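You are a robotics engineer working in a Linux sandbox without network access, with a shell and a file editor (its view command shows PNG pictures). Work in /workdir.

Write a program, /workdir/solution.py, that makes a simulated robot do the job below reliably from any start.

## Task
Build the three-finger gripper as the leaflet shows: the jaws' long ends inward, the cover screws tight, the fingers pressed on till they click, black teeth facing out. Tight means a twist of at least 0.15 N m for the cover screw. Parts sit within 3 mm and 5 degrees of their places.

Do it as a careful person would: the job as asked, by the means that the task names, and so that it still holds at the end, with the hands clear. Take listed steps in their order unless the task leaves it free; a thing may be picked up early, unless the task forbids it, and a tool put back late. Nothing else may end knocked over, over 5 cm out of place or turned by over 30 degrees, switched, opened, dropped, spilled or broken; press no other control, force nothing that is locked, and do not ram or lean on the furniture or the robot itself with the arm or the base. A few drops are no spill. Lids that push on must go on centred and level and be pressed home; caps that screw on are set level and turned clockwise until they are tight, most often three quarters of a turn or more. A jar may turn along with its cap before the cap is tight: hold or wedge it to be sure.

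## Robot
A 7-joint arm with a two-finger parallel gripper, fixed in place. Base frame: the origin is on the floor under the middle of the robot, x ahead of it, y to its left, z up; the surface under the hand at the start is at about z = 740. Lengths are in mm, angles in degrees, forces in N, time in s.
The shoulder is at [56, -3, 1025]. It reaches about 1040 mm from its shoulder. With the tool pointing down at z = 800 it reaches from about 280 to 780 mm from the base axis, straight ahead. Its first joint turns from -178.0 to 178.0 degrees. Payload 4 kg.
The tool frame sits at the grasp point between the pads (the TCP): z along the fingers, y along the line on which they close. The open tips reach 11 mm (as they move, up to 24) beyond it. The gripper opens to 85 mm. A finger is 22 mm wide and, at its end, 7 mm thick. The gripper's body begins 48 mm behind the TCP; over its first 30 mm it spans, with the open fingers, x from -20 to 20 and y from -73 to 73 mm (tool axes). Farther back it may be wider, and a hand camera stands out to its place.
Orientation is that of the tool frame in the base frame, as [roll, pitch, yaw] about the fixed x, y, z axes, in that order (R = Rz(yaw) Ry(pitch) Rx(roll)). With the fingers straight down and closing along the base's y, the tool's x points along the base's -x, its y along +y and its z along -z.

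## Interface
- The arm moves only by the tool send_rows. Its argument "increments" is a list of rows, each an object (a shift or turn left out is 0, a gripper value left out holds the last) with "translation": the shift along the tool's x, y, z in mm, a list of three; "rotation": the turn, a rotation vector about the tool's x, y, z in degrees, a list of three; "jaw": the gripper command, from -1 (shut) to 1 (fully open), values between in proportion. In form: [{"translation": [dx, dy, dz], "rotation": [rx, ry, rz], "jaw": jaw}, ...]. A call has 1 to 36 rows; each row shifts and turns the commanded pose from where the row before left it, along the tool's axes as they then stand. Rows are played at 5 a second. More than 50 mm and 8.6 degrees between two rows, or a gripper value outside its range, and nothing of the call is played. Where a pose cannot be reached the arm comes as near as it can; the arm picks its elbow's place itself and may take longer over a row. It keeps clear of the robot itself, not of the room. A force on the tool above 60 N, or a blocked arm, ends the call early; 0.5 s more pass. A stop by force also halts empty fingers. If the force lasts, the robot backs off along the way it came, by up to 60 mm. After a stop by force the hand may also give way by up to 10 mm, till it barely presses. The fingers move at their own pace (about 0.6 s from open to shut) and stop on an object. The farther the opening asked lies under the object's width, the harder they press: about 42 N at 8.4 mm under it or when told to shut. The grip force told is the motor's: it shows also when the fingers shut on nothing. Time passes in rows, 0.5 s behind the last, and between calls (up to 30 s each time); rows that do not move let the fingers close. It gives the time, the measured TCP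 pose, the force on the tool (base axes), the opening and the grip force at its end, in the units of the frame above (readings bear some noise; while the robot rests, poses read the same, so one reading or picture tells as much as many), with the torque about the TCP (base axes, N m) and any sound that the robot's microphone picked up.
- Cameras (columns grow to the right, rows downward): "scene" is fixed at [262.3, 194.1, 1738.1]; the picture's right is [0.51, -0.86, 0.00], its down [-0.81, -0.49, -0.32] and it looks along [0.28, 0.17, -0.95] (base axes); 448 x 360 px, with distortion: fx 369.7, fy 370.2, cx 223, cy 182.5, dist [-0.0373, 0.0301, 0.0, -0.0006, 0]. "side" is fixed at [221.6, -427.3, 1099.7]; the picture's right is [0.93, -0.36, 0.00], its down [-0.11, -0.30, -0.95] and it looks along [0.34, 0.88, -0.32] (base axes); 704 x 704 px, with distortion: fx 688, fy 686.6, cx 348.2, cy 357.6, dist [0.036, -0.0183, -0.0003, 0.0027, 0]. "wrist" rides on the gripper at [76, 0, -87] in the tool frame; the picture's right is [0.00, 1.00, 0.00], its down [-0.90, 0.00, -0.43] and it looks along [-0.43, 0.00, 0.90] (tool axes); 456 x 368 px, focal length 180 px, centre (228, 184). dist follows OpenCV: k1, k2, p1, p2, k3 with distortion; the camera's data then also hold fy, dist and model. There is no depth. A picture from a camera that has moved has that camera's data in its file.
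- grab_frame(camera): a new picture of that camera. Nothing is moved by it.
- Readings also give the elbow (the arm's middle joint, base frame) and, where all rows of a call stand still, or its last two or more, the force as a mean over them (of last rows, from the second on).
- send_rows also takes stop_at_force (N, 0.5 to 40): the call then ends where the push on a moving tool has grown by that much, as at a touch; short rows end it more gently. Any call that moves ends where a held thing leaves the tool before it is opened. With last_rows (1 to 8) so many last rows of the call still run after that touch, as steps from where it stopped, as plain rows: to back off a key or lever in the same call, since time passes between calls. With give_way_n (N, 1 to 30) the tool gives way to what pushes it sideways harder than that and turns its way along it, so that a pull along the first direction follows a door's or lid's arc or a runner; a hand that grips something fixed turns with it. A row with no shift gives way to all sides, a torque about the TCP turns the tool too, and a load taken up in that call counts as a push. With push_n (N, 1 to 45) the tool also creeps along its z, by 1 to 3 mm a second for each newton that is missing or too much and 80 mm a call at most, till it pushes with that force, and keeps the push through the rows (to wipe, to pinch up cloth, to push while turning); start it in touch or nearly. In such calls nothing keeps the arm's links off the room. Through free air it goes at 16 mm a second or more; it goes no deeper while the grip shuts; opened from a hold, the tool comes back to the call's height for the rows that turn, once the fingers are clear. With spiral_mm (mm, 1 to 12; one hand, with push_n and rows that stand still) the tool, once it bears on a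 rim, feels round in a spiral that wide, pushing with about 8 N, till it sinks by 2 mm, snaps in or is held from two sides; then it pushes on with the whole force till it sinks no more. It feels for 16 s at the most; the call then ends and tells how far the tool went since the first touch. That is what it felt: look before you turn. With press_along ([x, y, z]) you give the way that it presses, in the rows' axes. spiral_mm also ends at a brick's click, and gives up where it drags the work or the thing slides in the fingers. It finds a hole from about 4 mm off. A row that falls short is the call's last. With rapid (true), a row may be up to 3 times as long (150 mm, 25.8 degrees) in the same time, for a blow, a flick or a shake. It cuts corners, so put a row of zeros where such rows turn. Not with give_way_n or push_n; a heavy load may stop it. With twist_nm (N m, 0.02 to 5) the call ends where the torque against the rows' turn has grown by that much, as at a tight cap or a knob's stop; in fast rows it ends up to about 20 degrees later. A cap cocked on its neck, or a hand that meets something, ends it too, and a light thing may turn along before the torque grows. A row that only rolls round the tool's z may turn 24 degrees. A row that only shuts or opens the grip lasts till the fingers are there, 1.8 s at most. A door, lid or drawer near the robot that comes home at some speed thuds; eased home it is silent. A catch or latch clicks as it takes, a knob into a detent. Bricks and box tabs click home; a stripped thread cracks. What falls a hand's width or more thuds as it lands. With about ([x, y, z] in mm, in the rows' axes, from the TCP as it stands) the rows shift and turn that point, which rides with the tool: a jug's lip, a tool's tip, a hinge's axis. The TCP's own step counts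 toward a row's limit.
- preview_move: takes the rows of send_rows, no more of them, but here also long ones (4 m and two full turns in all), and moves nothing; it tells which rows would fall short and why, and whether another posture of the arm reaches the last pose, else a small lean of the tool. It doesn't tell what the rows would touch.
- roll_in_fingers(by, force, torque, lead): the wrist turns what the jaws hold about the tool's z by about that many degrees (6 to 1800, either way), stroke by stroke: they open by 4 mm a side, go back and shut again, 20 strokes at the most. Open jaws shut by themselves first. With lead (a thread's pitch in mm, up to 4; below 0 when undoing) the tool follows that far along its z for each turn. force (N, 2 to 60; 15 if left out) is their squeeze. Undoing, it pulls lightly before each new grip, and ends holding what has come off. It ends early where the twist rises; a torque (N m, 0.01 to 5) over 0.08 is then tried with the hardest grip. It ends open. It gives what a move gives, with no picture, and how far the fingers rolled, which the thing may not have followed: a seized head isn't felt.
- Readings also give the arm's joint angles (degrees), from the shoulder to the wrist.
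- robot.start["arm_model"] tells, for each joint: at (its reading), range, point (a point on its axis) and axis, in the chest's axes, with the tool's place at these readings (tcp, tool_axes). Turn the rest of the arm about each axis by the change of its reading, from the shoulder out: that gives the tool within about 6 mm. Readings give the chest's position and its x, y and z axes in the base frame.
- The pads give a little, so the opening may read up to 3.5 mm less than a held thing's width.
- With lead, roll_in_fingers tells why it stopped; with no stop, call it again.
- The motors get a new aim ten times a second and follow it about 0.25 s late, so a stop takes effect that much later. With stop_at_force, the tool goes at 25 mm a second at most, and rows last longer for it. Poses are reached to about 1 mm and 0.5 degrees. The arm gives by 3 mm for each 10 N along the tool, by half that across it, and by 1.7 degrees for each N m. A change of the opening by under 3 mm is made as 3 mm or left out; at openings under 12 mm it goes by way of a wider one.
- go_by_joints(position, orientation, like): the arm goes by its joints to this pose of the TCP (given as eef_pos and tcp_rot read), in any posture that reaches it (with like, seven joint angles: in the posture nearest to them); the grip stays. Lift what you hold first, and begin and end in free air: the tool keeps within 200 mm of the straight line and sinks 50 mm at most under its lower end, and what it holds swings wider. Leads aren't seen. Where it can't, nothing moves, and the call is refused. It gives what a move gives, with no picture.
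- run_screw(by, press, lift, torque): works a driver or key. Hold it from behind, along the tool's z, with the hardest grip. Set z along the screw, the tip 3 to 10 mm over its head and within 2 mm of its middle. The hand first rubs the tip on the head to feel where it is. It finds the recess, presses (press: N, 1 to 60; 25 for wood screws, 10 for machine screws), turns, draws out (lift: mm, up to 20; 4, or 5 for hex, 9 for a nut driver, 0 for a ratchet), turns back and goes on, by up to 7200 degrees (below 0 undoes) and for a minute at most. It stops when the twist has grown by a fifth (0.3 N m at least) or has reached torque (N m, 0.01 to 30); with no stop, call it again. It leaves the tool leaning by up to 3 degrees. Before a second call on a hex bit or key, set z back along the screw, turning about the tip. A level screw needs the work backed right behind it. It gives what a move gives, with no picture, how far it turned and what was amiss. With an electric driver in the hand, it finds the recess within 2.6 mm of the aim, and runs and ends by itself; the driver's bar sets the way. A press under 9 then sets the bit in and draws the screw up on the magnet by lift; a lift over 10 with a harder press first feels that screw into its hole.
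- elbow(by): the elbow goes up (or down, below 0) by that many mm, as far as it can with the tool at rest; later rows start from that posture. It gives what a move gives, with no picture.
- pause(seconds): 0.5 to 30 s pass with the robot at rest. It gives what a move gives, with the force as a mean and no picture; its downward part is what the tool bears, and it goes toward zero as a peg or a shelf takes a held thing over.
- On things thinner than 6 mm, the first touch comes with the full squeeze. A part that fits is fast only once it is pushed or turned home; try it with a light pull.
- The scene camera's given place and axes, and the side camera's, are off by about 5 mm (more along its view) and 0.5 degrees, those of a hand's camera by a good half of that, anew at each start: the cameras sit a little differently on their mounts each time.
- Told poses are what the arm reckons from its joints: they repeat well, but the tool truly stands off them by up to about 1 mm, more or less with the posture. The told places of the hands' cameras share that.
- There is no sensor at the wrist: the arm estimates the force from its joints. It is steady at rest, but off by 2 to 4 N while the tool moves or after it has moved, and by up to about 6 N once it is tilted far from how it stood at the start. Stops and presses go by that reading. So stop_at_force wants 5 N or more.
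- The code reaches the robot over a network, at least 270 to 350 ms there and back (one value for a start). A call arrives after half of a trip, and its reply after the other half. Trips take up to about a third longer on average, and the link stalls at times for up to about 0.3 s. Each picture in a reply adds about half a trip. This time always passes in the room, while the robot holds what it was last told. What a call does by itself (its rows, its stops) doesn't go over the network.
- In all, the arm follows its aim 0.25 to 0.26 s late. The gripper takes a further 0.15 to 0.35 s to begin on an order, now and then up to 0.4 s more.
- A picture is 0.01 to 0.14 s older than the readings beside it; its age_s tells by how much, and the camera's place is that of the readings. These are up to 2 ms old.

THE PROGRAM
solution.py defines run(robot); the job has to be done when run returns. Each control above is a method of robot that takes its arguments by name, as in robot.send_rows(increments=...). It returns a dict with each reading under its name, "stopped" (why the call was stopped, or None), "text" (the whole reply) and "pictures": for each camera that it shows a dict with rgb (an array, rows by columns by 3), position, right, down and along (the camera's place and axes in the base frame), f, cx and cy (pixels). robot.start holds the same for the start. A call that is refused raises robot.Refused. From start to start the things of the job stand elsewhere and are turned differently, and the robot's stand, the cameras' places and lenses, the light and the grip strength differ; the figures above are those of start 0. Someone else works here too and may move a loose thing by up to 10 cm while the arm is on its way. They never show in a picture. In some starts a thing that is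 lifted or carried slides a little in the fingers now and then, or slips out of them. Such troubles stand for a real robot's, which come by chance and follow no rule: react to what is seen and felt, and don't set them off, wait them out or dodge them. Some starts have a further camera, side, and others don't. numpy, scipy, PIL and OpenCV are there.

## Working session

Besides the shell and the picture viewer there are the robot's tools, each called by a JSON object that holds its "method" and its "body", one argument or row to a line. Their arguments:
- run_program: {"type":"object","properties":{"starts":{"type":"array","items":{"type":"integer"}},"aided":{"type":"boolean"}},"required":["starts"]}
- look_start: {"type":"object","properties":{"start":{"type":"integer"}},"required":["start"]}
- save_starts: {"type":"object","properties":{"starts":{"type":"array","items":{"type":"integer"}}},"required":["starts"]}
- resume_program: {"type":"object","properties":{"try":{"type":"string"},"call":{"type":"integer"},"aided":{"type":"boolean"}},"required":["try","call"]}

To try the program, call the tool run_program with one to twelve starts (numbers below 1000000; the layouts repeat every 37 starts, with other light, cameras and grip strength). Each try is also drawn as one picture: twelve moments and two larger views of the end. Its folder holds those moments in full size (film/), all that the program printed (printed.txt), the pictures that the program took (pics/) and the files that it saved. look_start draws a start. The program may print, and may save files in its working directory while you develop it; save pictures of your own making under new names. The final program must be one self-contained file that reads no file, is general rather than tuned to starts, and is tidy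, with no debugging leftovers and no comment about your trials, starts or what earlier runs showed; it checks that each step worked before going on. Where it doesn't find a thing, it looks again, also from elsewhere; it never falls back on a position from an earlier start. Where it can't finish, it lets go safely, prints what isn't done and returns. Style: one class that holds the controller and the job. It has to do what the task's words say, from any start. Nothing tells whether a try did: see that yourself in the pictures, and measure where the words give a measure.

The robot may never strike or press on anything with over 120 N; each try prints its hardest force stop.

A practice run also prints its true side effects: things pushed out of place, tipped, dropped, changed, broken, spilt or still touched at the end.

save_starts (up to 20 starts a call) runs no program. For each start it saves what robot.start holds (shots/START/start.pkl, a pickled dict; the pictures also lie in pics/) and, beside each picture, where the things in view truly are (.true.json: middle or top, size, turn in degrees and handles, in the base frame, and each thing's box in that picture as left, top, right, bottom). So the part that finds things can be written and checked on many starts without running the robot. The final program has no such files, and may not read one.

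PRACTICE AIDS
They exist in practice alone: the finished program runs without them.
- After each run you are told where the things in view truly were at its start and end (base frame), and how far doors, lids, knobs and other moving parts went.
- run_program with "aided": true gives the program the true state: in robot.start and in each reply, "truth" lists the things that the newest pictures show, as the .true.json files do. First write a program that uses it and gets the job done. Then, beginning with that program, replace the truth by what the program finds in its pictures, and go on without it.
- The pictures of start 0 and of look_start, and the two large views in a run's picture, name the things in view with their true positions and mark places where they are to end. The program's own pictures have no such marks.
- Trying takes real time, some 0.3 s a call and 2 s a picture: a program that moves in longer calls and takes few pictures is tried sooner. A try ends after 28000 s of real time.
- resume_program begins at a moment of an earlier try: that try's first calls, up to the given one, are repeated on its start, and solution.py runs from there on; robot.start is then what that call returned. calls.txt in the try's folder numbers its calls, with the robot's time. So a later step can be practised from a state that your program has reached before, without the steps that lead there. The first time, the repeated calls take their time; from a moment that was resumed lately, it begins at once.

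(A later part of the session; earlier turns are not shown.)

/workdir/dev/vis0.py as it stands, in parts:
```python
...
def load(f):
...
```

```bash
cd /workdir; cat dev/lib0.py; cat dev/geo.py; tail -n 80 solution.py
```

```text
import numpy as np, cv2, pickle
from scipy.spatial.transform import Rotation as Rot

def R_of(rpy): return Rot.from_euler('xyz', rpy, degrees=True).as_matrix()
def Rz(a): return Rot.from_euler('z', a, degrees=True).as_matrix()
def Ry(a): return Rot.from_euler('y', a, degrees=True).as_matrix()
def Rx(a): return Rot.from_euler('x', a, degrees=True).as_matrix()
DOWN = np.diag([-1., 1, -1])
CAM = np.array([76., 0, -87]); CAMZ = np.array([-0.43, 0, 0.903])

class Arm:
    def __init__(s, robot):
        s.r = robot; s.last = robot.start
        s.p = np.array(s.last['eef_pos'], float); s.R = R_of(s.last['tcp_rot']); s.n = 0
    def sync(s):
        s.p = np.array(s.last['eef_pos'], float); s.R = R_of(s.last['tcp_rot'])
    def rows(s, p, R, step=40., ang=8., jaw=None):
        p = np.array(p, float)
        rv = Rot.from_matrix(s.R.T @ R).as_rotvec(degrees=True)
        n = int(max(1, np.ceil(np.linalg.norm(p - s.p) / step), np.ceil(np.linalg.norm(rv) / ang)))
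        d = (p - s.p) / n; out = []; Rc = s.R
        for i in range(n):
            row = {'translation': (Rc.T @ d).tolist(), 'rotation': (rv / n).tolist()}
            if jaw is not None: row['jaw'] = jaw
            out.append(row); Rc = Rc @ Rot.from_rotvec(rv / n, degrees=True).as_matrix()
        s.p, s.R = p, R
        return out
    def send(s, rows, **kw):
        for i in range(0, len(rows), 36):
            s.last = s.r.send_rows(increments=rows[i:i+36], **kw)
            if s.last['stopped']:
                print('STOP', s.last['stopped']); s.sync(); break
        return s.last
    def go(s, p, R=None, step=40., ang=8., jaw=None, **kw):
        R = s.R if R is None else R
        if np.linalg.norm(np.array(s.last['eef_pos']) - s.p) > 5: s.sync()
        return s.send(s.rows(p, R, step, ang, jaw), **kw)
    def joints(s, p, R, like=None):
        kw = {} if like is None else {'like': list(map(float, like))}
        s.last = s.r.go_by_joints(position=list(map(float, p)), orientation=Rot.from_matrix(R).as_euler('xyz', degrees=True).tolist(), **kw)
        s.p, s.R = np.array(p, float), R
    def grip(s, w, n=3):
        return s.send([{'jaw': float(np.clip(w / 42.5 - 1, -1, 1))}] * n)
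    def show(s, tag=''):
        l = s.last
        er = Rot.from_matrix(R_of(l['tcp_rot']) @ s.R.T).as_rotvec(degrees=True)
        print(tag, 't', l['t'], 'pos', l['eef_pos'], 'err', (np.array(l['eef_pos']) - s.p).round(1), er.round(1), 'F', l['ft_force'], 'T', l['wrist_torque'], 'w', l['grip_width'], l['gripper_force'], 'q', l['joint angles'], flush=True)
    def snap(s, name, cam='wrist'):
        g = s.r.grab_frame(camera=cam)
        pic = g['pictures'][cam]
        pickle.dump({'pic': pic, 'truth': g.get('truth'), 'pos': s.last['eef_pos'], 'rot': s.last['tcp_rot']}, open(f'{name}.pkl', 'wb'))
        cv2.imwrite(f'{name}.png', pic['rgb'][:, :, ::-1])
        return g
    def look(s, target, dist, yaw=0., lean=0.):
        R = Rz(yaw) @ Ry(-lean) @ DOWN
        p = np.array(target) - R @ (CAM + CAMZ * dist)
        return p, R
    def still(s, n=2): return s.send([{}] * n)
    def touch(s, depth, force=6, step=1.0, d=(0, 0, -1.)):
        r = s.send(s.rows(s.p + np.array(d) * depth, s.R, step), stop_at_force=force)
        return r
def tip(w): return 11 + np.sqrt(57.15**2 - (w / 2 - 6.5) ** 2) - np.sqrt(57.15**2 - 36**2)
D = lambda y, lean=0: Rz(y) @ Ry(-lean) @ DOWN
def tr(a, *names):
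    for t in a.r.grab_frame(camera='wrist')['truth']:
        if any(n in t['name'] for n in names) and abs(t['centre'][0] - 575) < 70 and abs(t['centre'][1] - 300) < 70: print('   T', t['name'], t['centre'], t['yaw'], t['tilt'], t['foot_top_z'], {k: v for k, v in t.items() if k not in ('name', 'centre', 'yaw', 'tilt', 'foot_top_z', 'size')})
def ik(p, R, sw=0., flip=False):
    S = np.array([60, 0, 1024.7]); L1, L2, L3 = 420.8, 314.3, 309.6
    d = p - L3 * R[:, 2] - S; n = np.linalg.norm(d); u = d / n
    c = (n * n - L1 * L1 - L2 * L2) / (2 * L1 * L2)
    if c > 0.98: return None
    q4 = np.degrees(np.arccos(c)); y = np.cross([0, 0, 1], u); y /= np.linalg.norm(y)
    y = Rot.from_rotvec(u * sw, degrees=True).apply(y)
    z = Rot.from_rotvec(-y * np.arccos((n * n + L1 * L1 - L2 * L2) / (2 * n * L1))).apply(u)
    U = np.c_[np.cross(y, z), y, z]
    a = Rot.from_matrix(U).as_euler('ZYZ', degrees=True)
    b = Rot.from_matrix((U @ Ry(q4)).T @ R @ np.diag([-1., -1, 1])).as_euler('ZYZ', degrees=True)
    if flip: b = np.array([b[0] + 180, -b[1], b[2] + 180])
    return (np.array([a[0], a[1], -a[2], q4, -b[0], b[1], -b[2]]) + 180) % 360 - 180
from types import SimpleNamespace as Record

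import cv2
import numpy as np
from scipy import ndimage
from scipy.spatial.transform import Rotation


# ---------------------------------------------------------------- poses

def turn(vector):
    """Rotation matrix of a rotation vector in degrees."""
    return cv2.Rodrigues(np.radians(np.asarray(vector, float)))[0]


def turn_vector(matrix):
    return Rotation.from_matrix(matrix[:3, :3]).as_rotvec(degrees=True)


def pose(position=(0, 0, 0), rotation=(0, 0, 0)):
    """4 x 4 pose from a position and a rotation vector or matrix."""
    result = np.eye(4)
    result[:3, :3] = turn(rotation) if np.ndim(rotation) == 1 else rotation
    result[:3, 3] = position
    return result


def spin(degrees):
    return pose(rotation=(0, 0, degrees))


def inverse(frame):
    return pose(-frame[:3, :3].T @ frame[:3, 3], frame[:3, :3].T)


def apply(frame, points):
    return np.asarray(points, float) @ frame[:3, :3].T + frame[:3, 3]


def shifted(frame, shift):
    return pose(frame[:3, 3] + shift, frame[:3, :3])


def unit(vectors):
    vectors = np.asarray(vectors, float)
    return vectors / np.maximum(np.linalg.norm(vectors, axis=-1, keepdims=True), 1e-9)


def heading(vector):
    return float(np.degrees(np.arctan2(vector[1], vector[0])))


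def wrap(degrees, period=360.0):
    return (degrees + period / 2) % period - period / 2


# ---------------------------------------------------------------- solids

def drum(radius, bottom, top, top_radius=None, at=np.eye(4)):
    """A cylinder or a cone's frustum round the z axis of a frame."""
    top_radius = radius if top_radius is None else top_radius
    return Record(round=True, frame=at, back=inverse(at), radii=(radius, top_radius), ends=(bottom, top))


def prism(outline, bottom, top, at=np.eye(4)):
    """A convex, counter-clockwise outline in x and y, drawn out along z."""
    outline = np.asarray(outline, float)
    normals = unit(np.roll(outline, -1, 0) - outline)[:, ::-1] * (1, -1)
    return Record(round=False, frame=at, back=inverse(at), outline=outline, normals=normals,
                  offsets=(normals * outline).sum(1), ends=(bottom, top))


def block(x, y, z, at=np.eye(4)):
    return prism([(x[0], y[0]), (x[1], y[0]), (x[1], y[1]), (x[0], y[1])], *z, at=at)


def piece_distance(piece, points):
    local = apply(piece.back, points)
    bottom, top = piece.ends
    height = local[..., 2]
    if piece.round:
        slope = (piece.radii[1] - piece.radii[0]) / (top - bottom)
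        radius = piece.radii[0] + slope * (np.clip(height, bottom, top) - bottom)
        side = (np.hypot(local[..., 0], local[..., 1]) - radius) / np.hypot(1, slope)
    else:
        side = (local[..., :2] @ piece.normals.T - piece.offsets).max(-1)
    return np.maximum(side, np.maximum(bottom - height, height - top))


def distance(shape, points):
    """Signed distance (a lower bound outside) from a shape, in its own frame."""
    result = np.min([piece_distance(piece, points) for piece in shape.solids], 0)
    for piece in shape.cuts:
        result = np.maximum(result, -piece_distance(piece, points))
    return result


def line_points(start, end, spacing):
    start, end = np.asarray(start, float), np.asarray(end, float)
    count = max(1, round(np.linalg.norm(end - start) / spacing))
    share = (np.arange(count)[:, None] + 0.5) / count
    return start + share * (end - start), np.tile(unit(end - start), (count, 1))


def piece_edges(piece, spacing):
    """Points on the edges of a piece, and the edges' directions there."""
    runs = []
    if piece.round:
        for radius, height in zip(piece.radii, piece.ends):
            count = max(12, round(2 * np.pi * radius / spacing))
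            angle = 2 * np.pi * (np.arange(count) + 0.5) / count
            cos, sin, zero = np.cos(angle), np.sin(angle), np.zeros(count)
            runs.append((np.c_[radius * cos, radius * sin, zero + height], np.c_[-sin, cos, zero]))
    else:
        for corner, following in zip(piece.outline, np.roll(piece.outline, -1, 0)):
            runs += [line_points([*corner, height], [*following, height], spacing) for height in piece.ends]
            runs.append(line_points([*corner, piece.ends[0]], [*corner, piece.ends[1]], spacing))
    points, directions = (np.vstack(column) for column in zip(*runs))
    return apply(piece.frame, points), directions @ piece.frame[:3, :3].T


def filled_share(shape, points, directions):
    """How much of a small circle round each edge point lies in the material."""
    first = unit(np.cross(directions, (0.31, 0.53, 0.79)))
    second = np.cross(directions, first)
    angle = np.linspace(0, 2 * np.pi, 36, endpoint=False)[:, None, None]
    return (distance(shape, points + 0.2 * (np.cos(angle) * first + np.sin(angle) * second)) < 0).mean(0)


def make_shape(solids, cuts=(), spacing=2.0):
    """Solids less cuts, with points along the creases that are left."""
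    shape = Record(solids=list(solids), cuts=list(cuts), spacing=spacing)
    points, directions = (np.vstack(column) for column in
                          zip(*(piece_edges(piece, spacing) for piece in [*solids, *cuts])))
    share = filled_share(shape, points, directions)
    crease = (share > 0.05) & (share < 0.95) & (np.abs(share - 0.5) > 0.07)
    shape.points, shape.directions = points[crease], directions[crease]
    corners = np.vstack([piece_edges(piece, spacing)[0] for piece in solids])
    shape.centre = (corners.min(0) + corners.max(0)) / 2
    shape.radius = np.linalg.norm(corners - shape.centre, axis=1).max()
    return shape


def contour(shape, eye):
    """The shape's creases and its round sides' outlines as seen from an eye in its frame."""
    runs = []
    for piece in (piece for piece in shape.solids if piece.round):
        x, y, z = apply(piece.back, eye)
        (low, high), (bottom, top) = piece.radii, piece.ends
        level = (low + (high - low) * (z - bottom) / (top - bottom)) / max(np.hypot(x, y), 1e-6)
        if abs(level) < 0.95:
            for angle in np.arctan2(y, x) + np.arccos(level) * np.array([1, -1]):
                way = np.array([np.cos(angle), np.sin(angle)])
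                runs.append(line_points(apply(piece.frame, [*(low * way), bottom]),
                                        apply(piece.frame, [*(high * way), top]), shape.spacing))
    if not runs:
        return shape.points, shape.directions
    points, directions = (np.vstack(column) for column in zip(*runs))
    outside = np.abs(distance(shape, points)) < 0.1
    return np.vstack([shape.points, points[outside]]), np.vstack([shape.directions, directions[outside]])


def hidden(points, eye, shape, frame, margin):
    """Which points have a shape, grown by a margin, between them and the eye."""
    points, eye = apply(inverse(frame), points), apply(inverse(frame), eye)
    rays = unit(eye - points)
    along = ((shape.centre - points) * rays).sum(1)
    miss = np.linalg.norm(points + along[:, None] * rays - shape.centre, axis=1)
    reach = shape.radius + max(margin, 0) + 1
    run = np.maximum(along - reach, 0.8)
    limit = np.minimum(along + reach, np.linalg.norm(eye - points, axis=1))
    result = np.zeros(len(points), bool)
    live = np.flatnonzero((miss < reach) & (run < limit))
    while len(live):
        gap = distance(shape, points[live] + run[live, None] * rays[live]) - margin
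        result[live[gap < 0]] = True
        run[live] += np.maximum(gap, 1.2)
        live = live[(gap >= 0) & (run[live] < limit[live])]
    return result
        if np.linalg.norm(np.array(s.last['eef_pos']) - s.p) > 5: s.sync()
        return s.send(s.rows(p, R, step, ang, jaw), **kw)
    def joints(s, p, R, like=None):
        kw = {} if like is None else {'like': list(map(float, like))}
        s.last = s.r.go_by_joints(position=list(map(float, p)), orientation=Rot.from_matrix(R).as_euler('xyz', degrees=True).tolist(), **kw)
        s.p, s.R = np.array(p, float), R
    def grip(s, w, n=3):
        return s.send([{'jaw': float(np.clip(w / 42.5 - 1, -1, 1))}] * n)
    def show(s, tag=''):
        l = s.last
        er = Rot.from_matrix(R_of(l['tcp_rot']) @ s.R.T).as_rotvec(degrees=True)
        print(tag, 't', l['t'], 'pos', l['eef_pos'], 'err', (np.array(l['eef_pos']) - s.p).round(1), er.round(1), 'F', l['ft_force'], 'T', l['wrist_torque'], 'w', l['grip_width'], l['gripper_force'], 'q', l['joint angles'], flush=True)
    def snap(s, name, cam='wrist'):
        g = s.r.grab_frame(camera=cam)
        pic = g['pictures'][cam]
        pickle.dump({'pic': pic, 'truth': g.get('truth'), 'pos': s.last['eef_pos'], 'rot': s.last['tcp_rot']}, open(f'{name}.pkl', 'wb'))
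        cv2.imwrite(f'{name}.png', pic['rgb'][:, :, ::-1])
        return g
    def look(s, target, dist, yaw=0., lean=0.):
        R = Rz(yaw) @ Ry(-lean) @ DOWN
        p = np.array(target) - R @ (CAM + CAMZ * dist)
        return p, R
    def still(s, n=2): return s.send([{}] * n)
    def touch(s, depth, force=6, step=1.0, d=(0, 0, -1.)):
        r = s.send(s.rows(s.p + np.array(d) * depth, s.R, step), stop_at_force=force)
        return r
def tip(w): return 11 + np.sqrt(57.15**2 - (w / 2 - 6.5) ** 2) - np.sqrt(57.15**2 - 36**2)
D = lambda y, lean=0: Rz(y) @ Ry(-lean) @ DOWN
def tr(a, *names):
    for t in a.r.grab_frame(camera='wrist')['truth']:
        if any(n in t['name'] for n in names) and abs(t['centre'][0] - 575) < 70 and abs(t['centre'][1] - 300) < 70: print('   T', t['name'], t['centre'], t['yaw'], t['tilt'], t['foot_top_z'], {k: v for k, v in t.items() if k not in ('name', 'centre', 'yaw', 'tilt', 'foot_top_z', 'size')})
def ik(p, R, sw=0., flip=False):
    S = np.array([60, 0, 1024.7]); L1, L2, L3 = 420.8, 314.3, 309.6
    d = p - L3 * R[:, 2] - S; n = np.linalg.norm(d); u = d / n
    c = (n * n - L1 * L1 - L2 * L2) / (2 * L1 * L2)
    if c > 0.98: return None
    q4 = np.degrees(np.arccos(c)); y = np.cross([0, 0, 1], u); y /= np.linalg.norm(y)
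    y = Rot.from_rotvec(u * sw, degrees=True).apply(y)
    z = Rot.from_rotvec(-y * np.arccos((n * n + L1 * L1 - L2 * L2) / (2 * n * L1))).apply(u)
    U = np.c_[np.cross(y, z), y, z]
    a = Rot.from_matrix(U).as_euler('ZYZ', degrees=True)
    b = Rot.from_matrix((U @ Ry(q4)).T @ R @ np.diag([-1., -1, 1])).as_euler('ZYZ', degrees=True)
    if flip: b = np.array([b[0] + 180, -b[1], b[2] + 180])
    return (np.array([a[0], a[1], -a[2], q4, -b[0], b[1], -b[2]]) + 180) % 360 - 180

def run(robot):
    a = Arm(robot)
    def J(p, R, **k):
        q = ik(np.array(p, float), R, **k); t = a.last['t']; q0 = np.array(a.last['joint angles']); a.joints(p, R, q); print('want', q.round(), 'dq', np.abs(q - q0).max().round(), 'dt', round(a.last['t'] - t, 1)); a.show('J')
    S = np.array([209., -276, 1016])
    def at(xy, z, w, R=None): return np.array([*xy, z]) - (a.R if R is None else R)[:, 2] * tip(w)
    u = lambda d: np.array([np.cos(np.radians(d)), np.sin(np.radians(d))])
    def T(name, near):
        ts = [t for t in robot.grab_frame(camera='scene')['truth'] if name in t['name']]
        t = min(ts, key=lambda t: np.linalg.norm(np.array(t['centre'][:2]) - near)); print('  T', t); return t
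    C = np.array([381., -92]); R = D(-112, -48)
    J([400, -90, 900], D(-112))
    for k in range(4):
        t = T('finger', C); C = np.array(t['centre'][:2]); y = t['yaw']
        G = C + 21 * u(y + 90); R = D(y - 90, -48)
        a.go(at(G, 830, 28, R), R, jaw=46 / 42.5 - 1); a.go(at(G, 770, 28)); a.go(at(G, 750, 28), step=6); a.grip(0, 2); a.show('grip')
        a.go(a.p + [0, 0, 100], step=20); a.show('lift')
        if not a.last['stopped']: break
    for i, R in enumerate([D(-126, -48), D(-126, 42), D(-216, 42), D(-126, 42), D(-126, -65)]):
        a.go(S + [0, 0, 20], R); a.still(); a.snap(f'finger_s{i}', 'side'); a.show()
    P = np.array([400., -150]); R = D(-112, 42)
    a.go(at(P, 850, 28, R), R); a.go(at(P, 762, 28)); a.touch(20, 6, 1.5); a.show('stand'); a.snap('stand'); a.grip(46); a.go(a.p - 50 * a.R[:, 2]); a.go(a.p + [0, 0, 50])
    t = T('finger', P); C = np.array(t['centre'][:2])
    for i, (y, l) in enumerate(((-112, 0), (-200, 0), (-290, 0), (-200, 15))):
        a.go(*a.look([*C, 770], 175, y, l)); a.still(); a.snap(f'up_v{i}')
    gy = t['yaw'] - 180
    R = D(gy); a.grip(40)
    a.go(at(C, 830, 22, R), R); a.go(at(C, 770, 22)); a.go(at(C, 747, 22), step=6); a.grip(0, 2); a.show('grip'); a.go(at(C, 800, 22)); a.still(); a.snap('held2')
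    Q = np.array([473., 1]) + 6.3 * u(61)
    a.go(at(Q, 800, 22), D(gy + (61 - t['yaw']) - (180 if 0 else 0))); a.still(); a.snap('over'); a.go(at(Q, 786, 22)); a.still(); a.show()
    a.touch(30, 6, 1.5); a.show('touch'); print(a.last['text'].splitlines()[-1])
    for i in range(6):
        a.go(a.p + [0, 0, -2]); a.show('push'); print([l for l in a.last['text'].splitlines() if 'sound' in l or 'click' in l], list(a.last))
        if a.last['ft_force'][2] > 35: break
    a.go(a.p + [0, 0, 5]); a.grip(40); a.go(a.p + [0, 0, 90]); T('finger', Q); T('jaw', Q); a.snap('done'); a.snap('done_s', 'side')
```

```bash
cd /workdir; cat dev/vis0.py; cat dev/m3.py; cat dev/tile.py
```

```text
from geo import *
import pickle
from scipy.optimize import least_squares
def load(f):
    d = pickle.load(open(f, 'rb')); p = d['pic']
    Rm = np.array([p['right'], p['down'], p['along']]).T
    u, _, vt = np.linalg.svd(Rm)
    v = Record(told=pose(p['position'], u @ vt), f=p['f'], fy=p.get('fy', p['f']), c=np.array([p['cx'], p['cy']]), rgb=p['rgb'], dist=p.get('dist'),
               tool=pose(d['pos'], Rotation.from_euler('xyz', d['rot'], degrees=True).as_matrix()), truth=d.get('truth'), name=f)
    v.frame = v.told
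    v.img = cv2.GaussianBlur(p['rgb'].astype(np.float32), (0, 0), 0.5)
    return v
def project(v, pts, frame=None, fs=1.0):
    q = apply(inverse(v.frame if frame is None else frame), pts)
    xy = q[..., :2] / q[..., 2:]
    if v.dist is not None:
        k1, k2, p1, p2, k3 = v.dist; x, y = xy[..., 0], xy[..., 1]; r2 = x*x+y*y; g = 1+k1*r2+k2*r2*r2+k3*r2**3
        xy = np.stack([x*g+2*p1*x*y+p2*(r2+2*x*x), y*g+p1*(r2+2*y*y)+2*p2*x*y], -1)
    return xy * [v.f*fs, v.fy*fs] + v.c + PIX
PIX = -0.5
def backproject(v, px, z):
    d = v.frame[:3, :3] @ np.r_[(np.array(px) - v.c - PIX) / [v.f, v.fy], 1]
    return v.frame[:3, 3] + d * (z - v.frame[2, 3]) / d[2]
def search(v, px, nrm, rng):
    s = np.arange(-rng - 1, rng + 1.01, 0.5)
    tan = nrm[:, ::-1] * (1, -1)
    acc = 0
    for t in (-1, 0, 1):
        g = (px[:, None] + s[None, :, None] * nrm[:, None] + t * tan[:, None]).astype(np.float32)
        acc = acc + cv2.remap(v.img, g[..., 0], g[..., 1], cv2.INTER_CUBIC, borderMode=cv2.BORDER_REPLICATE) / 3
    d = np.linalg.norm(acc[:, 2:] - acc[:, :-2], axis=2) / np.sqrt(3)
    s = s[1:-1]
    pk = (d[:, 1:-1] >= d[:, :-2]) & (d[:, 1:-1] > d[:, 2:])
    sc = np.where(pk, np.minimum(d[:, 1:-1], 25) * np.exp(-0.5 * (s[1:-1] / (0.6 * rng)) ** 2), 0)
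    i = sc.argmax(1) + 1; k = np.arange(len(px))
    a, b, c = d[k, i - 1], d[k, i], d[k, i + 1]
    off = s[i] + 0.25 * (a - c) / np.minimum(a - 2 * b + c, -1e-6)
    return off, np.where(sc.max(1) > 0, b, 0)
def grip_shape(w):
    return make_shape([block((-12, 12), sorted((s * w / 2, s * (w / 2 + 14))), (-32, tip(w) + 1)) for s in (1, -1)] + [block((-21, 21), (-75, 75), (-90, tip(w) - 37))], spacing=20)
def tip(w): return 11 + np.sqrt(57.15**2 - (w / 2 - 5) ** 2) - np.sqrt(57.15**2 - 37.5**2)
def visible(v, shape, T, others=()):
    eye = v.frame[:3, 3]
    p, d = contour(shape, apply(inverse(T), eye))
    W = apply(T, p)
    ok = ~hidden(W, eye, shape, T, -0.15)
    for s, F, m in others: ok &= ~hidden(W, eye, s, F, m)
    px = project(v, W); h, w = v.rgb.shape[:2]
    ok &= (px[:, 0] > 4) & (px[:, 0] < w - 5) & (px[:, 1] > 4) & (px[:, 1] < h - 5)
    return p[ok], d[ok]
def overlay(v, items, sc=4, pad=12, box=None):
    im = cv2.resize(v.rgb[:, :, ::-1], None, fx=sc, fy=sc, interpolation=cv2.INTER_CUBIC); allp = []
    for shape, T, others in items:
        p, d = visible(v, shape, T, others); px = project(v, apply(T, p)); allp.append(px)
        for q in (px + 0.5) * sc - 0.5: cv2.circle(im, tuple(np.round(q * 8).astype(int)), 7, (0, 255, 0), -1, cv2.LINE_AA, 3)
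    allp = np.vstack(allp)
    if box is None:
        lo = np.maximum(allp.min(0) - pad, 0).astype(int); hi = (allp.max(0) + pad).astype(int)
    else:
        c = ((allp.min(0) + allp.max(0)) / 2).astype(int); lo = np.maximum(c - box // 2, 0); hi = lo + box
    return im[lo[1]*sc:hi[1]*sc, lo[0]*sc:hi[0]*sc]
def tile(ims, cols, out):
    h = max(i.shape[0] for i in ims); w = max(i.shape[1] for i in ims)
    ims = [np.pad(i, ((0, h - i.shape[0]), (0, w - i.shape[1]), (0, 0))) for i in ims]
    while len(ims) % cols: ims.append(np.zeros_like(ims[0]))
    cv2.imwrite(out, np.vstack([np.hstack(ims[i:i+cols]) for i in range(0, len(ims), cols)]))

def bundle(views, build, P, free, ranges=(5, 3, 2, 1.5, 1.5), prior={}, others=lambda v: [], verbose=True):
    """P: dict of params. build(P)->(shape,T). camera params c0..c5, fs; per-view offsets v{i}_{k}"""
    def cam(P, i, v):
        fr = v.told @ pose([P.get(f'c{k}', 0) for k in range(3)], [P.get(f'c{k}', 0) for k in range(3, 6)])
        return pose(fr[:3, 3] + [P.get(f'v{i}_{k}', 0) for k in range(3)], turn([P.get(f'v{i}_{k}', 0) for k in range(3, 6)]) @ fr[:3, :3])
    for rng in ranges:
        shape, T = build(P); obs = []
        for i, v in enumerate(views):
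            v.frame = cam(P, i, v)
            p, d = visible(v, shape, T, others(v)); W = apply(T, p); D = d @ T[:3, :3].T
            px = project(v, W, fs=P.get('fs', 1)); t = project(v, W + D, fs=P.get('fs', 1)) - px
            n = unit(t)[:, ::-1] * (1, -1)
            off, st = search(v, px, n, rng)
            obs.append((p, d, px, n, off, np.clip((st - 2) / 10, 0, 1) * (np.linalg.norm(t, axis=1) > 0.25 * np.median(np.linalg.norm(t, axis=1)))))
        from scipy.spatial import cKDTree
        Js = []
        for name in free:
            Q = dict(P); e = 0.001 if name == 'fs' else 0.05; Q[name] = P.get(name, 1 if name == 'fs' else 0) + e
            geom = not (name[0] in 'cv' and name[1].isdigit()) and name != 'fs'
            sh2, T2 = build(Q) if geom else (shape, T); col = []
            for i, (v, (p, d, px, n, off, w)) in enumerate(zip(views, obs)):
                fr = cam(Q, i, v); p2 = p
                if geom:
                    pp, dd = contour(sh2, apply(inverse(T2), fr[:3, 3]))
                    dist, j = cKDTree(np.c_[pp, 3 * np.abs(dd)]).query(np.c_[p, 3 * np.abs(d)])
                    dl = pp[j] - p; dl -= (dl * d).sum(1)[:, None] * d
                    dl[np.linalg.norm(dl, axis=1) > 0.15] = 0
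                    p2 = p + dl
                col.append(((project(v, apply(T2, p2), fr, Q.get('fs', 1)) - px) * n).sum(1) / e)
            Js.append(np.concatenate(col))
        J = np.array(Js).T; r = np.concatenate([o[4] for o in obs]); w0 = np.concatenate([o[5] for o in obs])
        x = np.zeros(len(free)); cur = np.array([P.get(k, 1 if k == 'fs' else 0) for k in free], float)
        sig = np.array([prior.get(k, (0, 1e9))[1] for k in free]); mu = np.array([prior.get(k, (0, 1e9))[0] for k in free])
        for it in range(8):
            e = r - J @ x; w = w0 / (1 + (e / (0.2 * rng)) ** 2) / 1.0
            H = J.T @ (J * w[:, None]) + np.diag(1 / sig ** 2 + 0.3)
            x = np.linalg.solve(H, J.T @ (w * r) + (mu - cur) / sig ** 2)
        for k, a in zip(free, cur + x): P[k] = a
        if verbose: print(rng, 'n', len(r), 'med', np.median(np.abs(e[w0 > 0.5])).round(3))
    for i, v in enumerate(views): v.frame = cam(P, i, v)
    return P
from vis0 import *
G=grip_shape(85); oth=lambda v:[(G,v.tool,1)]
cams=[f'c{k}' for k in range(6)]
prior={**{f'c{k}':(0,3) for k in range(3)},**{f'c{k}':(0,0.3) for k in range(3,6)}}
pr=lambda P:print({k:round(float(v),2) for k,v in P.items()})
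vs=[load(f'../runs/009_start19/finger_v{i}.pkl') for i in range(5)]
XZ=pose(rotation=(90,0,0))
def build(P):
    sol=[block((-14,14),(-11,11),(0,P['h'])),prism([(P['xb'],P['h']),(P['gx'],P['h']),(P['xt'],P['gz']),(P['xb'],P['gz'])],-P['w'],P['w'],XZ),block((P['xb'],P['xt']),(-P['w'],P['w']),(P['gz'],56)),
         block((P['xt'],P['te']),(-P['tw'],P['tw']),(P['t0'],P['t1']))]
    cuts=[block((-P['sx'],P['sx']),(-P['sy'],P['sy']),(0,14))]
    return make_shape(sol,cuts,1.5), pose((P['x'],P['y'],751.0),(0,0,P['a']))@pose((0,0,0),(93,0,0))@pose((0,0,-20))
P=dict(x=381+8*0.375,y=-92+8*0.927,a=-22,h=20,xb=-14,gx=1,xt=-6,gz=30,w=9,te=-4.3,tw=7.5,t0=31,t1=55,sx=9,sy=7)
bundle(vs,build,P,['x','y','a']+cams,(7,6,5,4,3,2),prior,oth);pr(P)
bundle(vs,build,P,list(P),(2,2,1.5,1.5),prior,oth);pr(P)
s,T=build(P); ims=[overlay(v,[(s,T,oth(v))],5,box=90) for v in vs[:4]]
# cover
vs=[load(f'../runs/007_start0/cover_v{i}.pkl') for i in range(2)]+[load(f'../runs/005_start0/h{i}.pkl') for i in ()]
def build(P):
    cuts=[drum(P['r'],0,20)]
    for k in range(3): cuts+=[block((P['w0'],P['w1']),(-P['ww'],P['ww']),(0,6),spin(120*k)),drum(P['hr'],0,6,at=spin(120*k+60)@pose((P['hR'],0,0)))]
    return make_shape([drum(P['R'],0,6),drum(P['hub'],6,20)],cuts),pose((P['x'],P['y'],740),(0,0,P['a']))
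P=dict(x=421,y=49,a=51,R=60,hub=15,r=7.7,w0=31,w1=53,ww=7,hr=4.7,hR=44,c0=-3.1,c1=-3.2,c2=2.8,c3=-.1,c4=.1,c5=-.25)
bundle(vs,build,P,['x','y','a'],(4,3,2),prior,oth);pr(P)
bundle(vs,build,P,[k for k in P if k not in cams]+['c2'],(2,2,1.5,1.5),prior,oth);pr(P)
s,T=build(P); ims+=[overlay(v,[(s,T,oth(v))],3,box=150) for v in vs]
# rack
vs=[load(f'../runs/008_start0/screw{i}_table.pkl') for i in range(2)]+[load('../runs/004_start0/rack.pkl'),load('../runs/004_start0/leaf5.pkl')]
def build(P):
    return make_shape([block((-P['w'],P['w']),(P['y0'],P['y1']),(0,P['h'])),block((-P['fw'],P['fw']),(P['f0'],P['f1']),(0,3))]+[drum(6.5,P['h'],44,at=pose((0,y,0))) for y in (0,-36)]),pose((P['x'],P['y'],740),(0,0,P['a']))
P=dict(x=700,y=106,a=0,w=13,y0=-120,y1=58,h=36,fw=13,f0=-138,f1=76,c0=-3.1,c1=-3.2,c2=2.8,c3=-.1,c4=.1,c5=-.25)
bundle(vs,build,P,[k for k in P if k not in cams],(5,4,3,2,2,1.5),prior,oth);pr(P)
s,T=build(P); ims+=[overlay(v,[(s,T,oth(v))],3,box=150) for v in vs[1:3]]
tile(ims,4,'../view/a.png')
import sys, cv2, numpy as np
out, cols, sc = sys.argv[1], int(sys.argv[2]), float(sys.argv[3])
ims=[]
for f in sys.argv[4:]:
    crop=None
    if ':' in f: f,c=f.split(':'); crop=list(map(int,c.split(',')))
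    im=cv2.imread(f)
    if crop: im=im[crop[1]:crop[3],crop[0]:crop[2]]
    im=cv2.resize(im,None,fx=sc,fy=sc,interpolation=cv2.INTER_CUBIC if sc>1 else cv2.INTER_AREA)
    cv2.putText(im,f.split('/')[-1][:-4],(4,14),0,0.5,(0,0,255),1)
    ims.append(im)
h=max(i.shape[0] for i in ims); w=max(i.shape[1] for i in ims)
ims=[np.pad(i,((0,h-i.shape[0]),(0,w-i.shape[1]),(0,0))) for i in ims]
while len(ims)%cols: ims.append(np.zeros_like(ims[0]))
cv2.imwrite(out,np.vstack([np.hstack(ims[i:i+cols]) for i in range(0,len(ims),cols)]))
```

```bash
cd /workdir/runs/010_start19; python3 ../../dev/tile.py ../../view/a.png 4 0.6 finger_s0.png finger_s1.png finger_s2.png finger_s4.png; python3 ../../dev/tile.py ../../view/b.png 3 1 stand.png up_v0.png up_v1.png held2.png over.png done.png; cat calls.txt | cut -c1-160 | head -50
```

```text
1 12.4 s go_by_joints
2 12.7 s grab_frame
3 15.0 s send_rows
4 16.2 s send_rows
5 17.8 s send_rows
6 20.0 s send_rows
7 21.9 s send_rows
8 22.2 s grab_frame
9 23.9 s send_rows
10 25.1 s send_rows
11 27.4 s send_rows
12 29.2 s send_rows
13 30.5 s send_rows
14 30.8 s grab_frame
15 33.6 s send_rows
16 34.8 s send_rows
17 36.5 s send_rows
18 38.2 s send_rows
19 40.0 s send_rows
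20 43.2 s send_rows
21 44.5 s send_rows
22 44.8 s grab_frame
23 48.2 s send_rows
24 49.5 s send_rows
25 49.8 s grab_frame
26 53.2 s send_rows
27 54.5 s send_rows
28 54.8 s grab_frame
29 58.2 s send_rows
30 59.4 s send_rows
31 59.8 s grab_frame
32 63.6 s send_rows
33 64.9 s send_rows
34 65.2 s grab_frame
35 69.5 s send_rows
36 71.1 s send_rows
37 74.4 s send_rows
38 74.7 s grab_frame
39 76.7 s send_rows
40 77.9 s send_rows
41 79.2 s send_rows
42 79.5 s grab_frame
43 81.8 s send_rows
44 83.0 s send_rows
45 83.3 s grab_frame
46 86.6 s send_rows
47 87.8 s send_rows
48 88.2 s grab_frame
49 91.5 s send_rows
50 92.8 s send_rows
```

View /workdir/view/a.png

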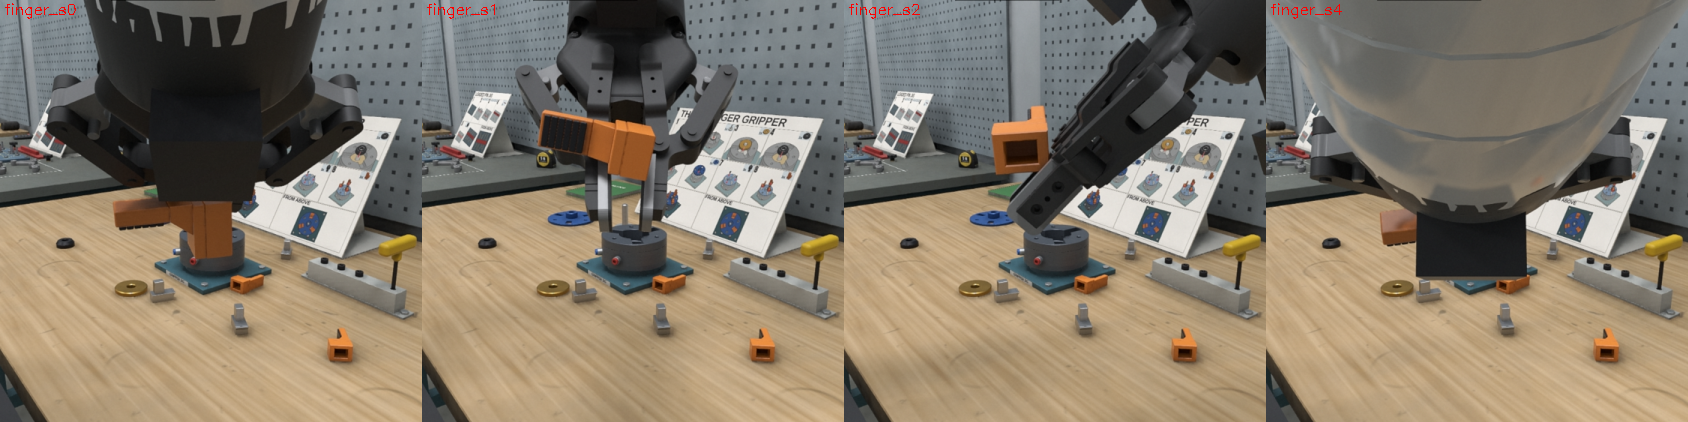

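View /workdir/view/b.png

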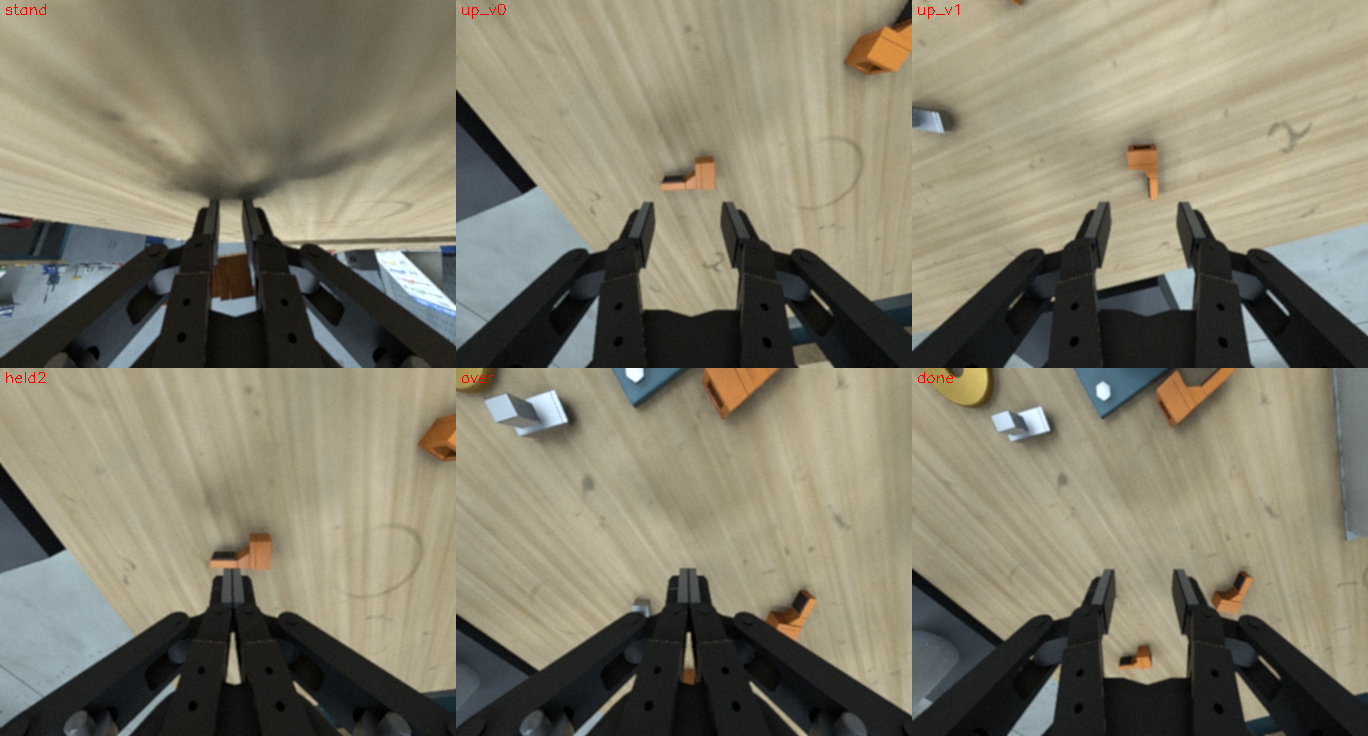

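```bash
cd /workdir; sed -n '160,175p' runs/008_start0/calls.txt; cut -c1-260 runs/008_start0/printed.txt | tail -30; python3 - <<'E'
import json
for t in json.load(open('shots/0/pics/000_scene.true.json')) if False else []: pass
import glob
print(glob.glob('shots/0/**/*',recursive=True))
E
sed -n '/^def run/,$p' runs/008_start0/solution.py
```

```text
160 247.0 s send_rows
161 249.0 s send_rows
162 250.2 s send_rows
163 250.5 s grab_frame
164 252.0 s send_rows
165 255.8 s send_rows
166 256.1 s grab_frame
167 317.4 s roll_in_fingers
168 317.6 s grab_frame
169 388.4 s roll_in_fingers
170 388.7 s grab_frame
171 390.8 s send_rows
172 392.0 s send_rows
173 393.2 s send_rows
174 393.4 s grab_frame
175 394.6 s send_rows
 t 212.7 pos [450.6, 99.9, 920.0] err [ 0.6 -0.1  0. ] [-0.1  0.2 -0. ] F [-1.7, 0.2, -1.3] T [-0.16, -0.38, 0.09] w 60.0 0.1 q [2.8, 22.2, -15.3, 105.1, 7.1, 53.9, 8.8]
grip t 219.8 pos [420.2, 48.8, 770.8] err [-0.8 -0.2 -0.3] [-0.1 -0.1 -0.1] F [-1.6, 0.9, 0.1] T [-0.17, -0.23, 0.24] w 29.6 41.8 q [-2.1, 36.0, -13.2, 121.8, 19.4, 24.2, 33.4]
STOP stopped in row 18: the force on the tool changed by as much as was asked; the commanded pose now lies on the row's line, as far along as the tool got
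cover down t 230.8 pos [575.1, 299.9, 842.7] err [0. 0. 0.] [0. 0. 0.] F [-0.8, -0.4, -1.2] T [-0.03, -0.23, 0.34] w 29.6 41.8 q [27.4, 49.4, -5.5, 68.8, 4.9, 61.9, -24.3]
   T gripper cover [576.0, 300.0, 822.0] -90.0 0 [812.0, 832.0] {}
   T base jaw [557.0, 331.0, 815.0] 120.0 0 [798.0, 832.0] {}
   T base jaw [611.0, 300.0, 815.0] 0.0 0 [798.0, 832.0] {}
   T base jaw [557.0, 269.0, 815.0] -120.0 0 [798.0, 832.0] {}
grip t 245.6 pos [699.6, 141.7, 802.3] err [-0.4 -0.3  0.5] [ 0.3  0.2 -0.1] F [-0.2, 0.9, 1.5] T [-0.05, 0.08, 0.06] w 11.2 42.3 q [11.1, 60.4, -3.0, 52.3, 2.5, 67.4, -13.7]
STOP stopped in row 15: the force on the tool changed by as much as was asked; the commanded pose now lies on the row's line, as far along as the tool got
screw down t 255.8 pos [530.4, 299.9, 852.3] err [0. 0. 0.] [0. 0. 0.] F [-0.8, -0.4, 0.6] T [0.17, -0.09, 0.23] w 11.2 41.5 q [30.5, 44.0, -3.1, 78.0, 2.1, 58.1, -34.0]
   T cover screw [531.0, 300.0, 822.0] -90.0 0 [811.0, 833.0] {}
{'stopped': None, 't': 317.4, 'eef_pos': [531.3, 300.2, 849.4], 'tcp_rot': [179.9, 0.4, -160.8], 'ft_force': [-1.2, -0.6, -0.5], 'mean force': [-1.2, -0.71, -0.48], 'wrist_torque': [0.01, -0.22, 0.09], 'grip_width': 18.4, 'gripper_force': 0.0, 'joint angles': 
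   T cover screw [531.0, 300.0, 819.0] 109.0 0 [808.0, 830.0] {}
{'stopped': None, 't': 388.4, 'eef_pos': [530.7, 300.2, 847.1], 'tcp_rot': [-179.6, 0.6, -161.0], 'ft_force': [-0.5, -0.7, -0.4], 'mean force': [-0.54, -0.54, -0.3], 'wrist_torque': [-0.06, -0.04, 0.08], 'grip_width': 18.4, 'gripper_force': 0.1, 'joint angles'
   T cover screw [531.0, 300.0, 816.0] -71.0 0 [805.0, 827.0] {}
grip t 406.8 pos [699.9, 105.5, 802.3] err [-0.1 -0.5  0.5] [-0.1 -0.2 -0.3] F [-1.3, 0.5, 2.1] T [-0.02, -0.26, 0.07] w 11.2 42.0 q [10.8, 59.0, 3.7, 55.2, -3.4, 65.7, -7.7]
STOP stopped in row 16: the force on the tool changed by as much as was asked; the commanded pose now lies on the row's line, as far along as the tool got
screw down t 417.7 pos [596.6, 261.7, 852.0] err [0. 0. 0.] [0. 0. 0.] F [-1.0, 1.4, 0.3] T [-0.12, -0.15, 0.3] w 11.6 41.5 q [34.1, 49.2, 16.9, 68.3, -14.2, 64.5, -76.6]
   T cover screw [531.0, 300.0, 816.0] -71.0 0 [805.0, 827.0] {}
   T cover screw [597.0, 262.0, 822.0] -150.0 0 [811.0, 833.0] {}
grip t 432.1 pos [700.1, 7.5, 861.9] err [ 0.1 -0.5  0.2] [-0.2 -0.1 -0.3] F [-0.8, 0.0, 0.5] T [-0.15, -0.18, 0.15] w 18.0 42.2 q [2.1, 54.1, 3.6, 54.3, -2.9, 71.5, 0.6]
{'stopped': 'the bit has found no recess', 't': 501.8, 'eef_pos': [592.2, 257.1, 936.0], 'tcp_rot': [-177.6, -1.3, 125.2], 'ft_force': [-1.4, 0.1, -1.3], 'mean force': [-2.1, -0.27, 2.94], 'wrist_torque': [-0.12, -0.17, 0.04], 'grip_width': 18.0, 'gripper_forc
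   T cover screw [531.0, 300.0, 816.0] -71.0 0 [805.0, 827.0] {}
   T cover screw [597.0, 262.0, 822.0] -149.0 0 [811.0, 833.0] {}
key back t 513.4 pos [700.1, 8.2, 862.0] err [0.1 0.2 3.3] [ 0.1 -0.1  0.1] F [-1.0, -0.2, 4.0] T [0.01, -0.09, 0.15] w 18.0 41.6 q [-13.6, 59.7, -39.4, 53.2, 34.3, 76.5, -17.7]
STOP stopped in row 2: the force on the tool passed its limit at 64 N (the readings are from after the stop); the commanded pose is now the measured one
grip t 535.3 pos [584.7, 233.2, 819.5] err [1.6 6.7 6.4] [-0.  -0.4  0.3] F [-3.1, 4.8, 9.4] T [-0.05, -0.2, 0.06] w 29.9 27.1 q [1.5, 52.1, -38.2, 80.9, 32.4, 53.2, -47.2]
STOP stopped in row 12: the force on the tool changed by as much as was asked; the commanded pose now lies on the row's line, as far along as the tool got
[{'name': 'gripper finger', 'centre': [684.0, 424.0, 750.0], 'size': [28.0, 22.0, 56.0], 'yaw': -157.0, 'tilt': 93, 'foot_top_z': [738.0, 763.0]}, {'name': 'gripper finger', 'centre': [584.0, 205.0, 750.0], 'size': [28.0, 22.0, 56.0], 'yaw': -93.0, 'tilt': 93,
['shots/0/start.pkl', 'shots/0/pics', 'shots/0/pics/000_wrist.true.json', 'shots/0/pics/000_scene.png', 'shots/0/pics/000_side.true.json', 'shots/0/pics/000_wrist.json', 'shots/0/pics/000_scene.json', 'shots/0/pics/000_scene.true.json', 'shots/0/pics/000_wrist.png', 'shots/0/pics/000_side.json', 'shots/0/pics/000_side.png']
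def run(robot):
    a = Arm(robot); a.last = robot.send_rows(increments=[{}]); a.sync()
    a.go([430, 60, 900], D(-170))
    a.joints([450, 100, 920], D(-150), [10, 20, 0, 90, 0, 70, 20]); a.show()
    S = np.array([221.6, -427.3, 1099.7]) + 230 * np.array([0.3361, 0.8846, -0.3232])
    def at(xy, z, w): return np.array([*xy, z]) - a.R[:, 2] * tip(w)
    u = lambda d: np.array([np.cos(np.radians(d)), np.sin(np.radians(d))])
    def pick(xy, z, w, R, op=None, nm=None, up=860):
        a.go([a.p[0], a.p[1], max(a.p[2], up + 24)]); 
        a.go(np.array([*xy, up + 10]) - R[:, 2] * tip(w), R, jaw=(op or w + 20) / 42.5 - 1)
        if nm: a.go(at(xy, z + 50, w)); a.still(); a.snap(nm + '_table')
        a.go(at(xy, z + 20, w)); a.go(at(xy, z, w), step=8); a.grip(0, 2); a.show('grip'); a.go(at(xy, up, w))
    def say(r): print({k: v for k, v in r.items() if k not in ('text', 'truth', 'pictures', 'chest axes', 'chest position', 'elbow')})
    H = np.array((575, 300))
    pick((421, 49), 748, 30, D(-120)); a.go(at(H, 856, 30), D(-171)); a.still(); a.snap('cover_over'); a.go(at(H, 848, 30)); a.touch(36, 8, 2); a.show('cover down'); a.grip(44); a.go(at(H, 880, 30)); a.still(); a.snap('cover_done'); tr(a, 'cover', 'jaw')
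    for k, y in enumerate((142, 106)):
        pick((700, y), 778, 13, D(-180), 26, nm=f'screw{k}')
        P = H + 44 * u((180, 300)[k])
        a.go(at(P, 850, 13), D((-180, -240)[k])); a.still(); a.snap(f'screw{k}_over'); a.go(at(P, 839, 13), step=5); a.touch(20, 6, 1); a.show('screw down'); tr(a, 'screw')
        if k == 0:
            for i in range(2):
                r = robot.roll_in_fingers(by=1800, force=15, torque=0.3, lead=1.25); say(r); a.last = r; a.sync(); tr(a, 'screw')
        a.grip(26); a.go(at(P, 880, 13)); a.still(); a.snap(f'screw{k}_done')
    a.go([600, 100, 920], D(-180))
    pick((700, 8), 838, 18, D(-180), up=930)
    a.go(at(P, 940, 18), D(-200)); a.go(at(P, 838 + 94, 18)); a.still(); a.snap('key_over'); a.snap('key_over_s', 'side')
    r = robot.run_screw(by=7200, press=10, lift=5, torque=0.4); say(r); a.last = r; a.sync(); tr(a, 'screw')
    a.go(a.p + [0, 0, 30]); a.go(at((700, 8), 940, 18), D(-180)); a.go(at((700, 8), 880, 18), step=10); a.touch(45, 8, 3); a.show('key back'); a.grip(50); a.go(a.p + [0, 0, 60])
    a.go([500, 200, 920], D(-183))
    pick((584, 205 + 18), 744, 28, D(-93 - 90), 50, nm='finger')
    a.go([450, 100, 920], D(-110.8))
    for i, R in enumerate([D(-110.8), D(-110.8, 40), D(-110.8, -40), D(-200.8), D(-200.8, 40)]):
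        a.go(S + [0, 0, 40], R); a.still(); a.snap(f'finger_s{i}', 'side')
    a.go(S + [0, 0, 40], D(-180)); a.go([480, -80, 900], D(-180)); a.go(at((480, -80), 750, 28)); a.touch(12, 6); a.grip(50); a.go([480, -80, 850])
    for i, (y, l) in enumerate(((-180, 0), (-180, -25), (-260, 0), (-180, 15), (-90, 0))):
        a.go(*a.look([480, -80, 750], 155, y, l)); a.still(); a.snap(f'finger_v{i}')
    print([t for t in a.snap('x')['truth'] if 'finger' in t['name']])
    a.go([480, -80, 950])
```

```bash
cd /workdir; python3 - <<'E'
import json
for t in json.load(open('shots/0/pics/000_scene.true.json')): 
    print(t if not isinstance(t,dict) else {k:t[k] for k in ('name','centre','yaw','tilt')})
E
grep -o "{'stopped': None, 't': 388.*" runs/008_start0/printed.txt
```

```text
time_s
things
{'stopped': None, 't': 388.4, 'eef_pos': [530.7, 300.2, 847.1], 'tcp_rot': [-179.6, 0.6, -161.0], 'ft_force': [-0.5, -0.7, -0.4], 'mean force': [-0.54, -0.54, -0.3], 'wrist_torque': [-0.06, -0.04, 0.08], 'grip_width': 18.4, 'gripper_force': 0.1, 'joint angles': [54.5, 48.7, 41.0, 80.1, -33.1, 63.0, -169.4], 'fingers rolled': 900.0, 'strokes': 6}
```

```bash
cd /workdir; python3 - <<'E'
import json
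for t in json.load(open('shots/0/pics/000_scene.true.json'))['things']: 
    print({k:t.get(k) for k in ('name','centre','yaw','tilt')})
E
```

```text
{'name': 'gripper piston', 'centre': [459.0, 316.0, 772.0], 'yaw': -107.0, 'tilt': 0}
{'name': 'bronze gland ring', 'centre': [456.0, 454.0, 744.0], 'yaw': -145.0, 'tilt': 0}
{'name': 'wedge cone', 'centre': [480.0, 681.0, 747.0], 'yaw': -31.0, 'tilt': 0}
{'name': 'gripper cover', 'centre': [616.0, 577.0, 750.0], 'yaw': -2.0, 'tilt': 0}
{'name': 'base jaw', 'centre': [462.0, 225.0, 757.0], 'yaw': -91.0, 'tilt': 0}
{'name': 'base jaw', 'centre': [359.0, 38.0, 757.0], 'yaw': -33.0, 'tilt': 0}
{'name': 'base jaw', 'centre': [624.0, 113.0, 757.0], 'yaw': -92.0, 'tilt': 0}
{'name': 'gripper finger', 'centre': [684.0, 424.0, 750.0], 'yaw': -157.0, 'tilt': 93}
{'name': 'cover screw', 'centre': [700.0, 142.0, 773.0], 'yaw': -90.0, 'tilt': 0}
{'name': 'gripper finger', 'centre': [584.0, 205.0, 750.0], 'yaw': -93.0, 'tilt': 93}
{'name': 'cover screw', 'centre': [700.0, 106.0, 773.0], 'yaw': -90.0, 'tilt': 0}
{'name': 'gripper finger', 'centre': [678.0, 268.0, 750.0], 'yaw': -143.0, 'tilt': 93}
{'name': 'cover screw', 'centre': [700.0, 70.0, 773.0], 'yaw': -90.0, 'tilt': 0}
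{'name': 'yellow t-handle hex key', 'centre': [700.0, 8.0, 800.0], 'yaw': 180.0, 'tilt': 0}
```

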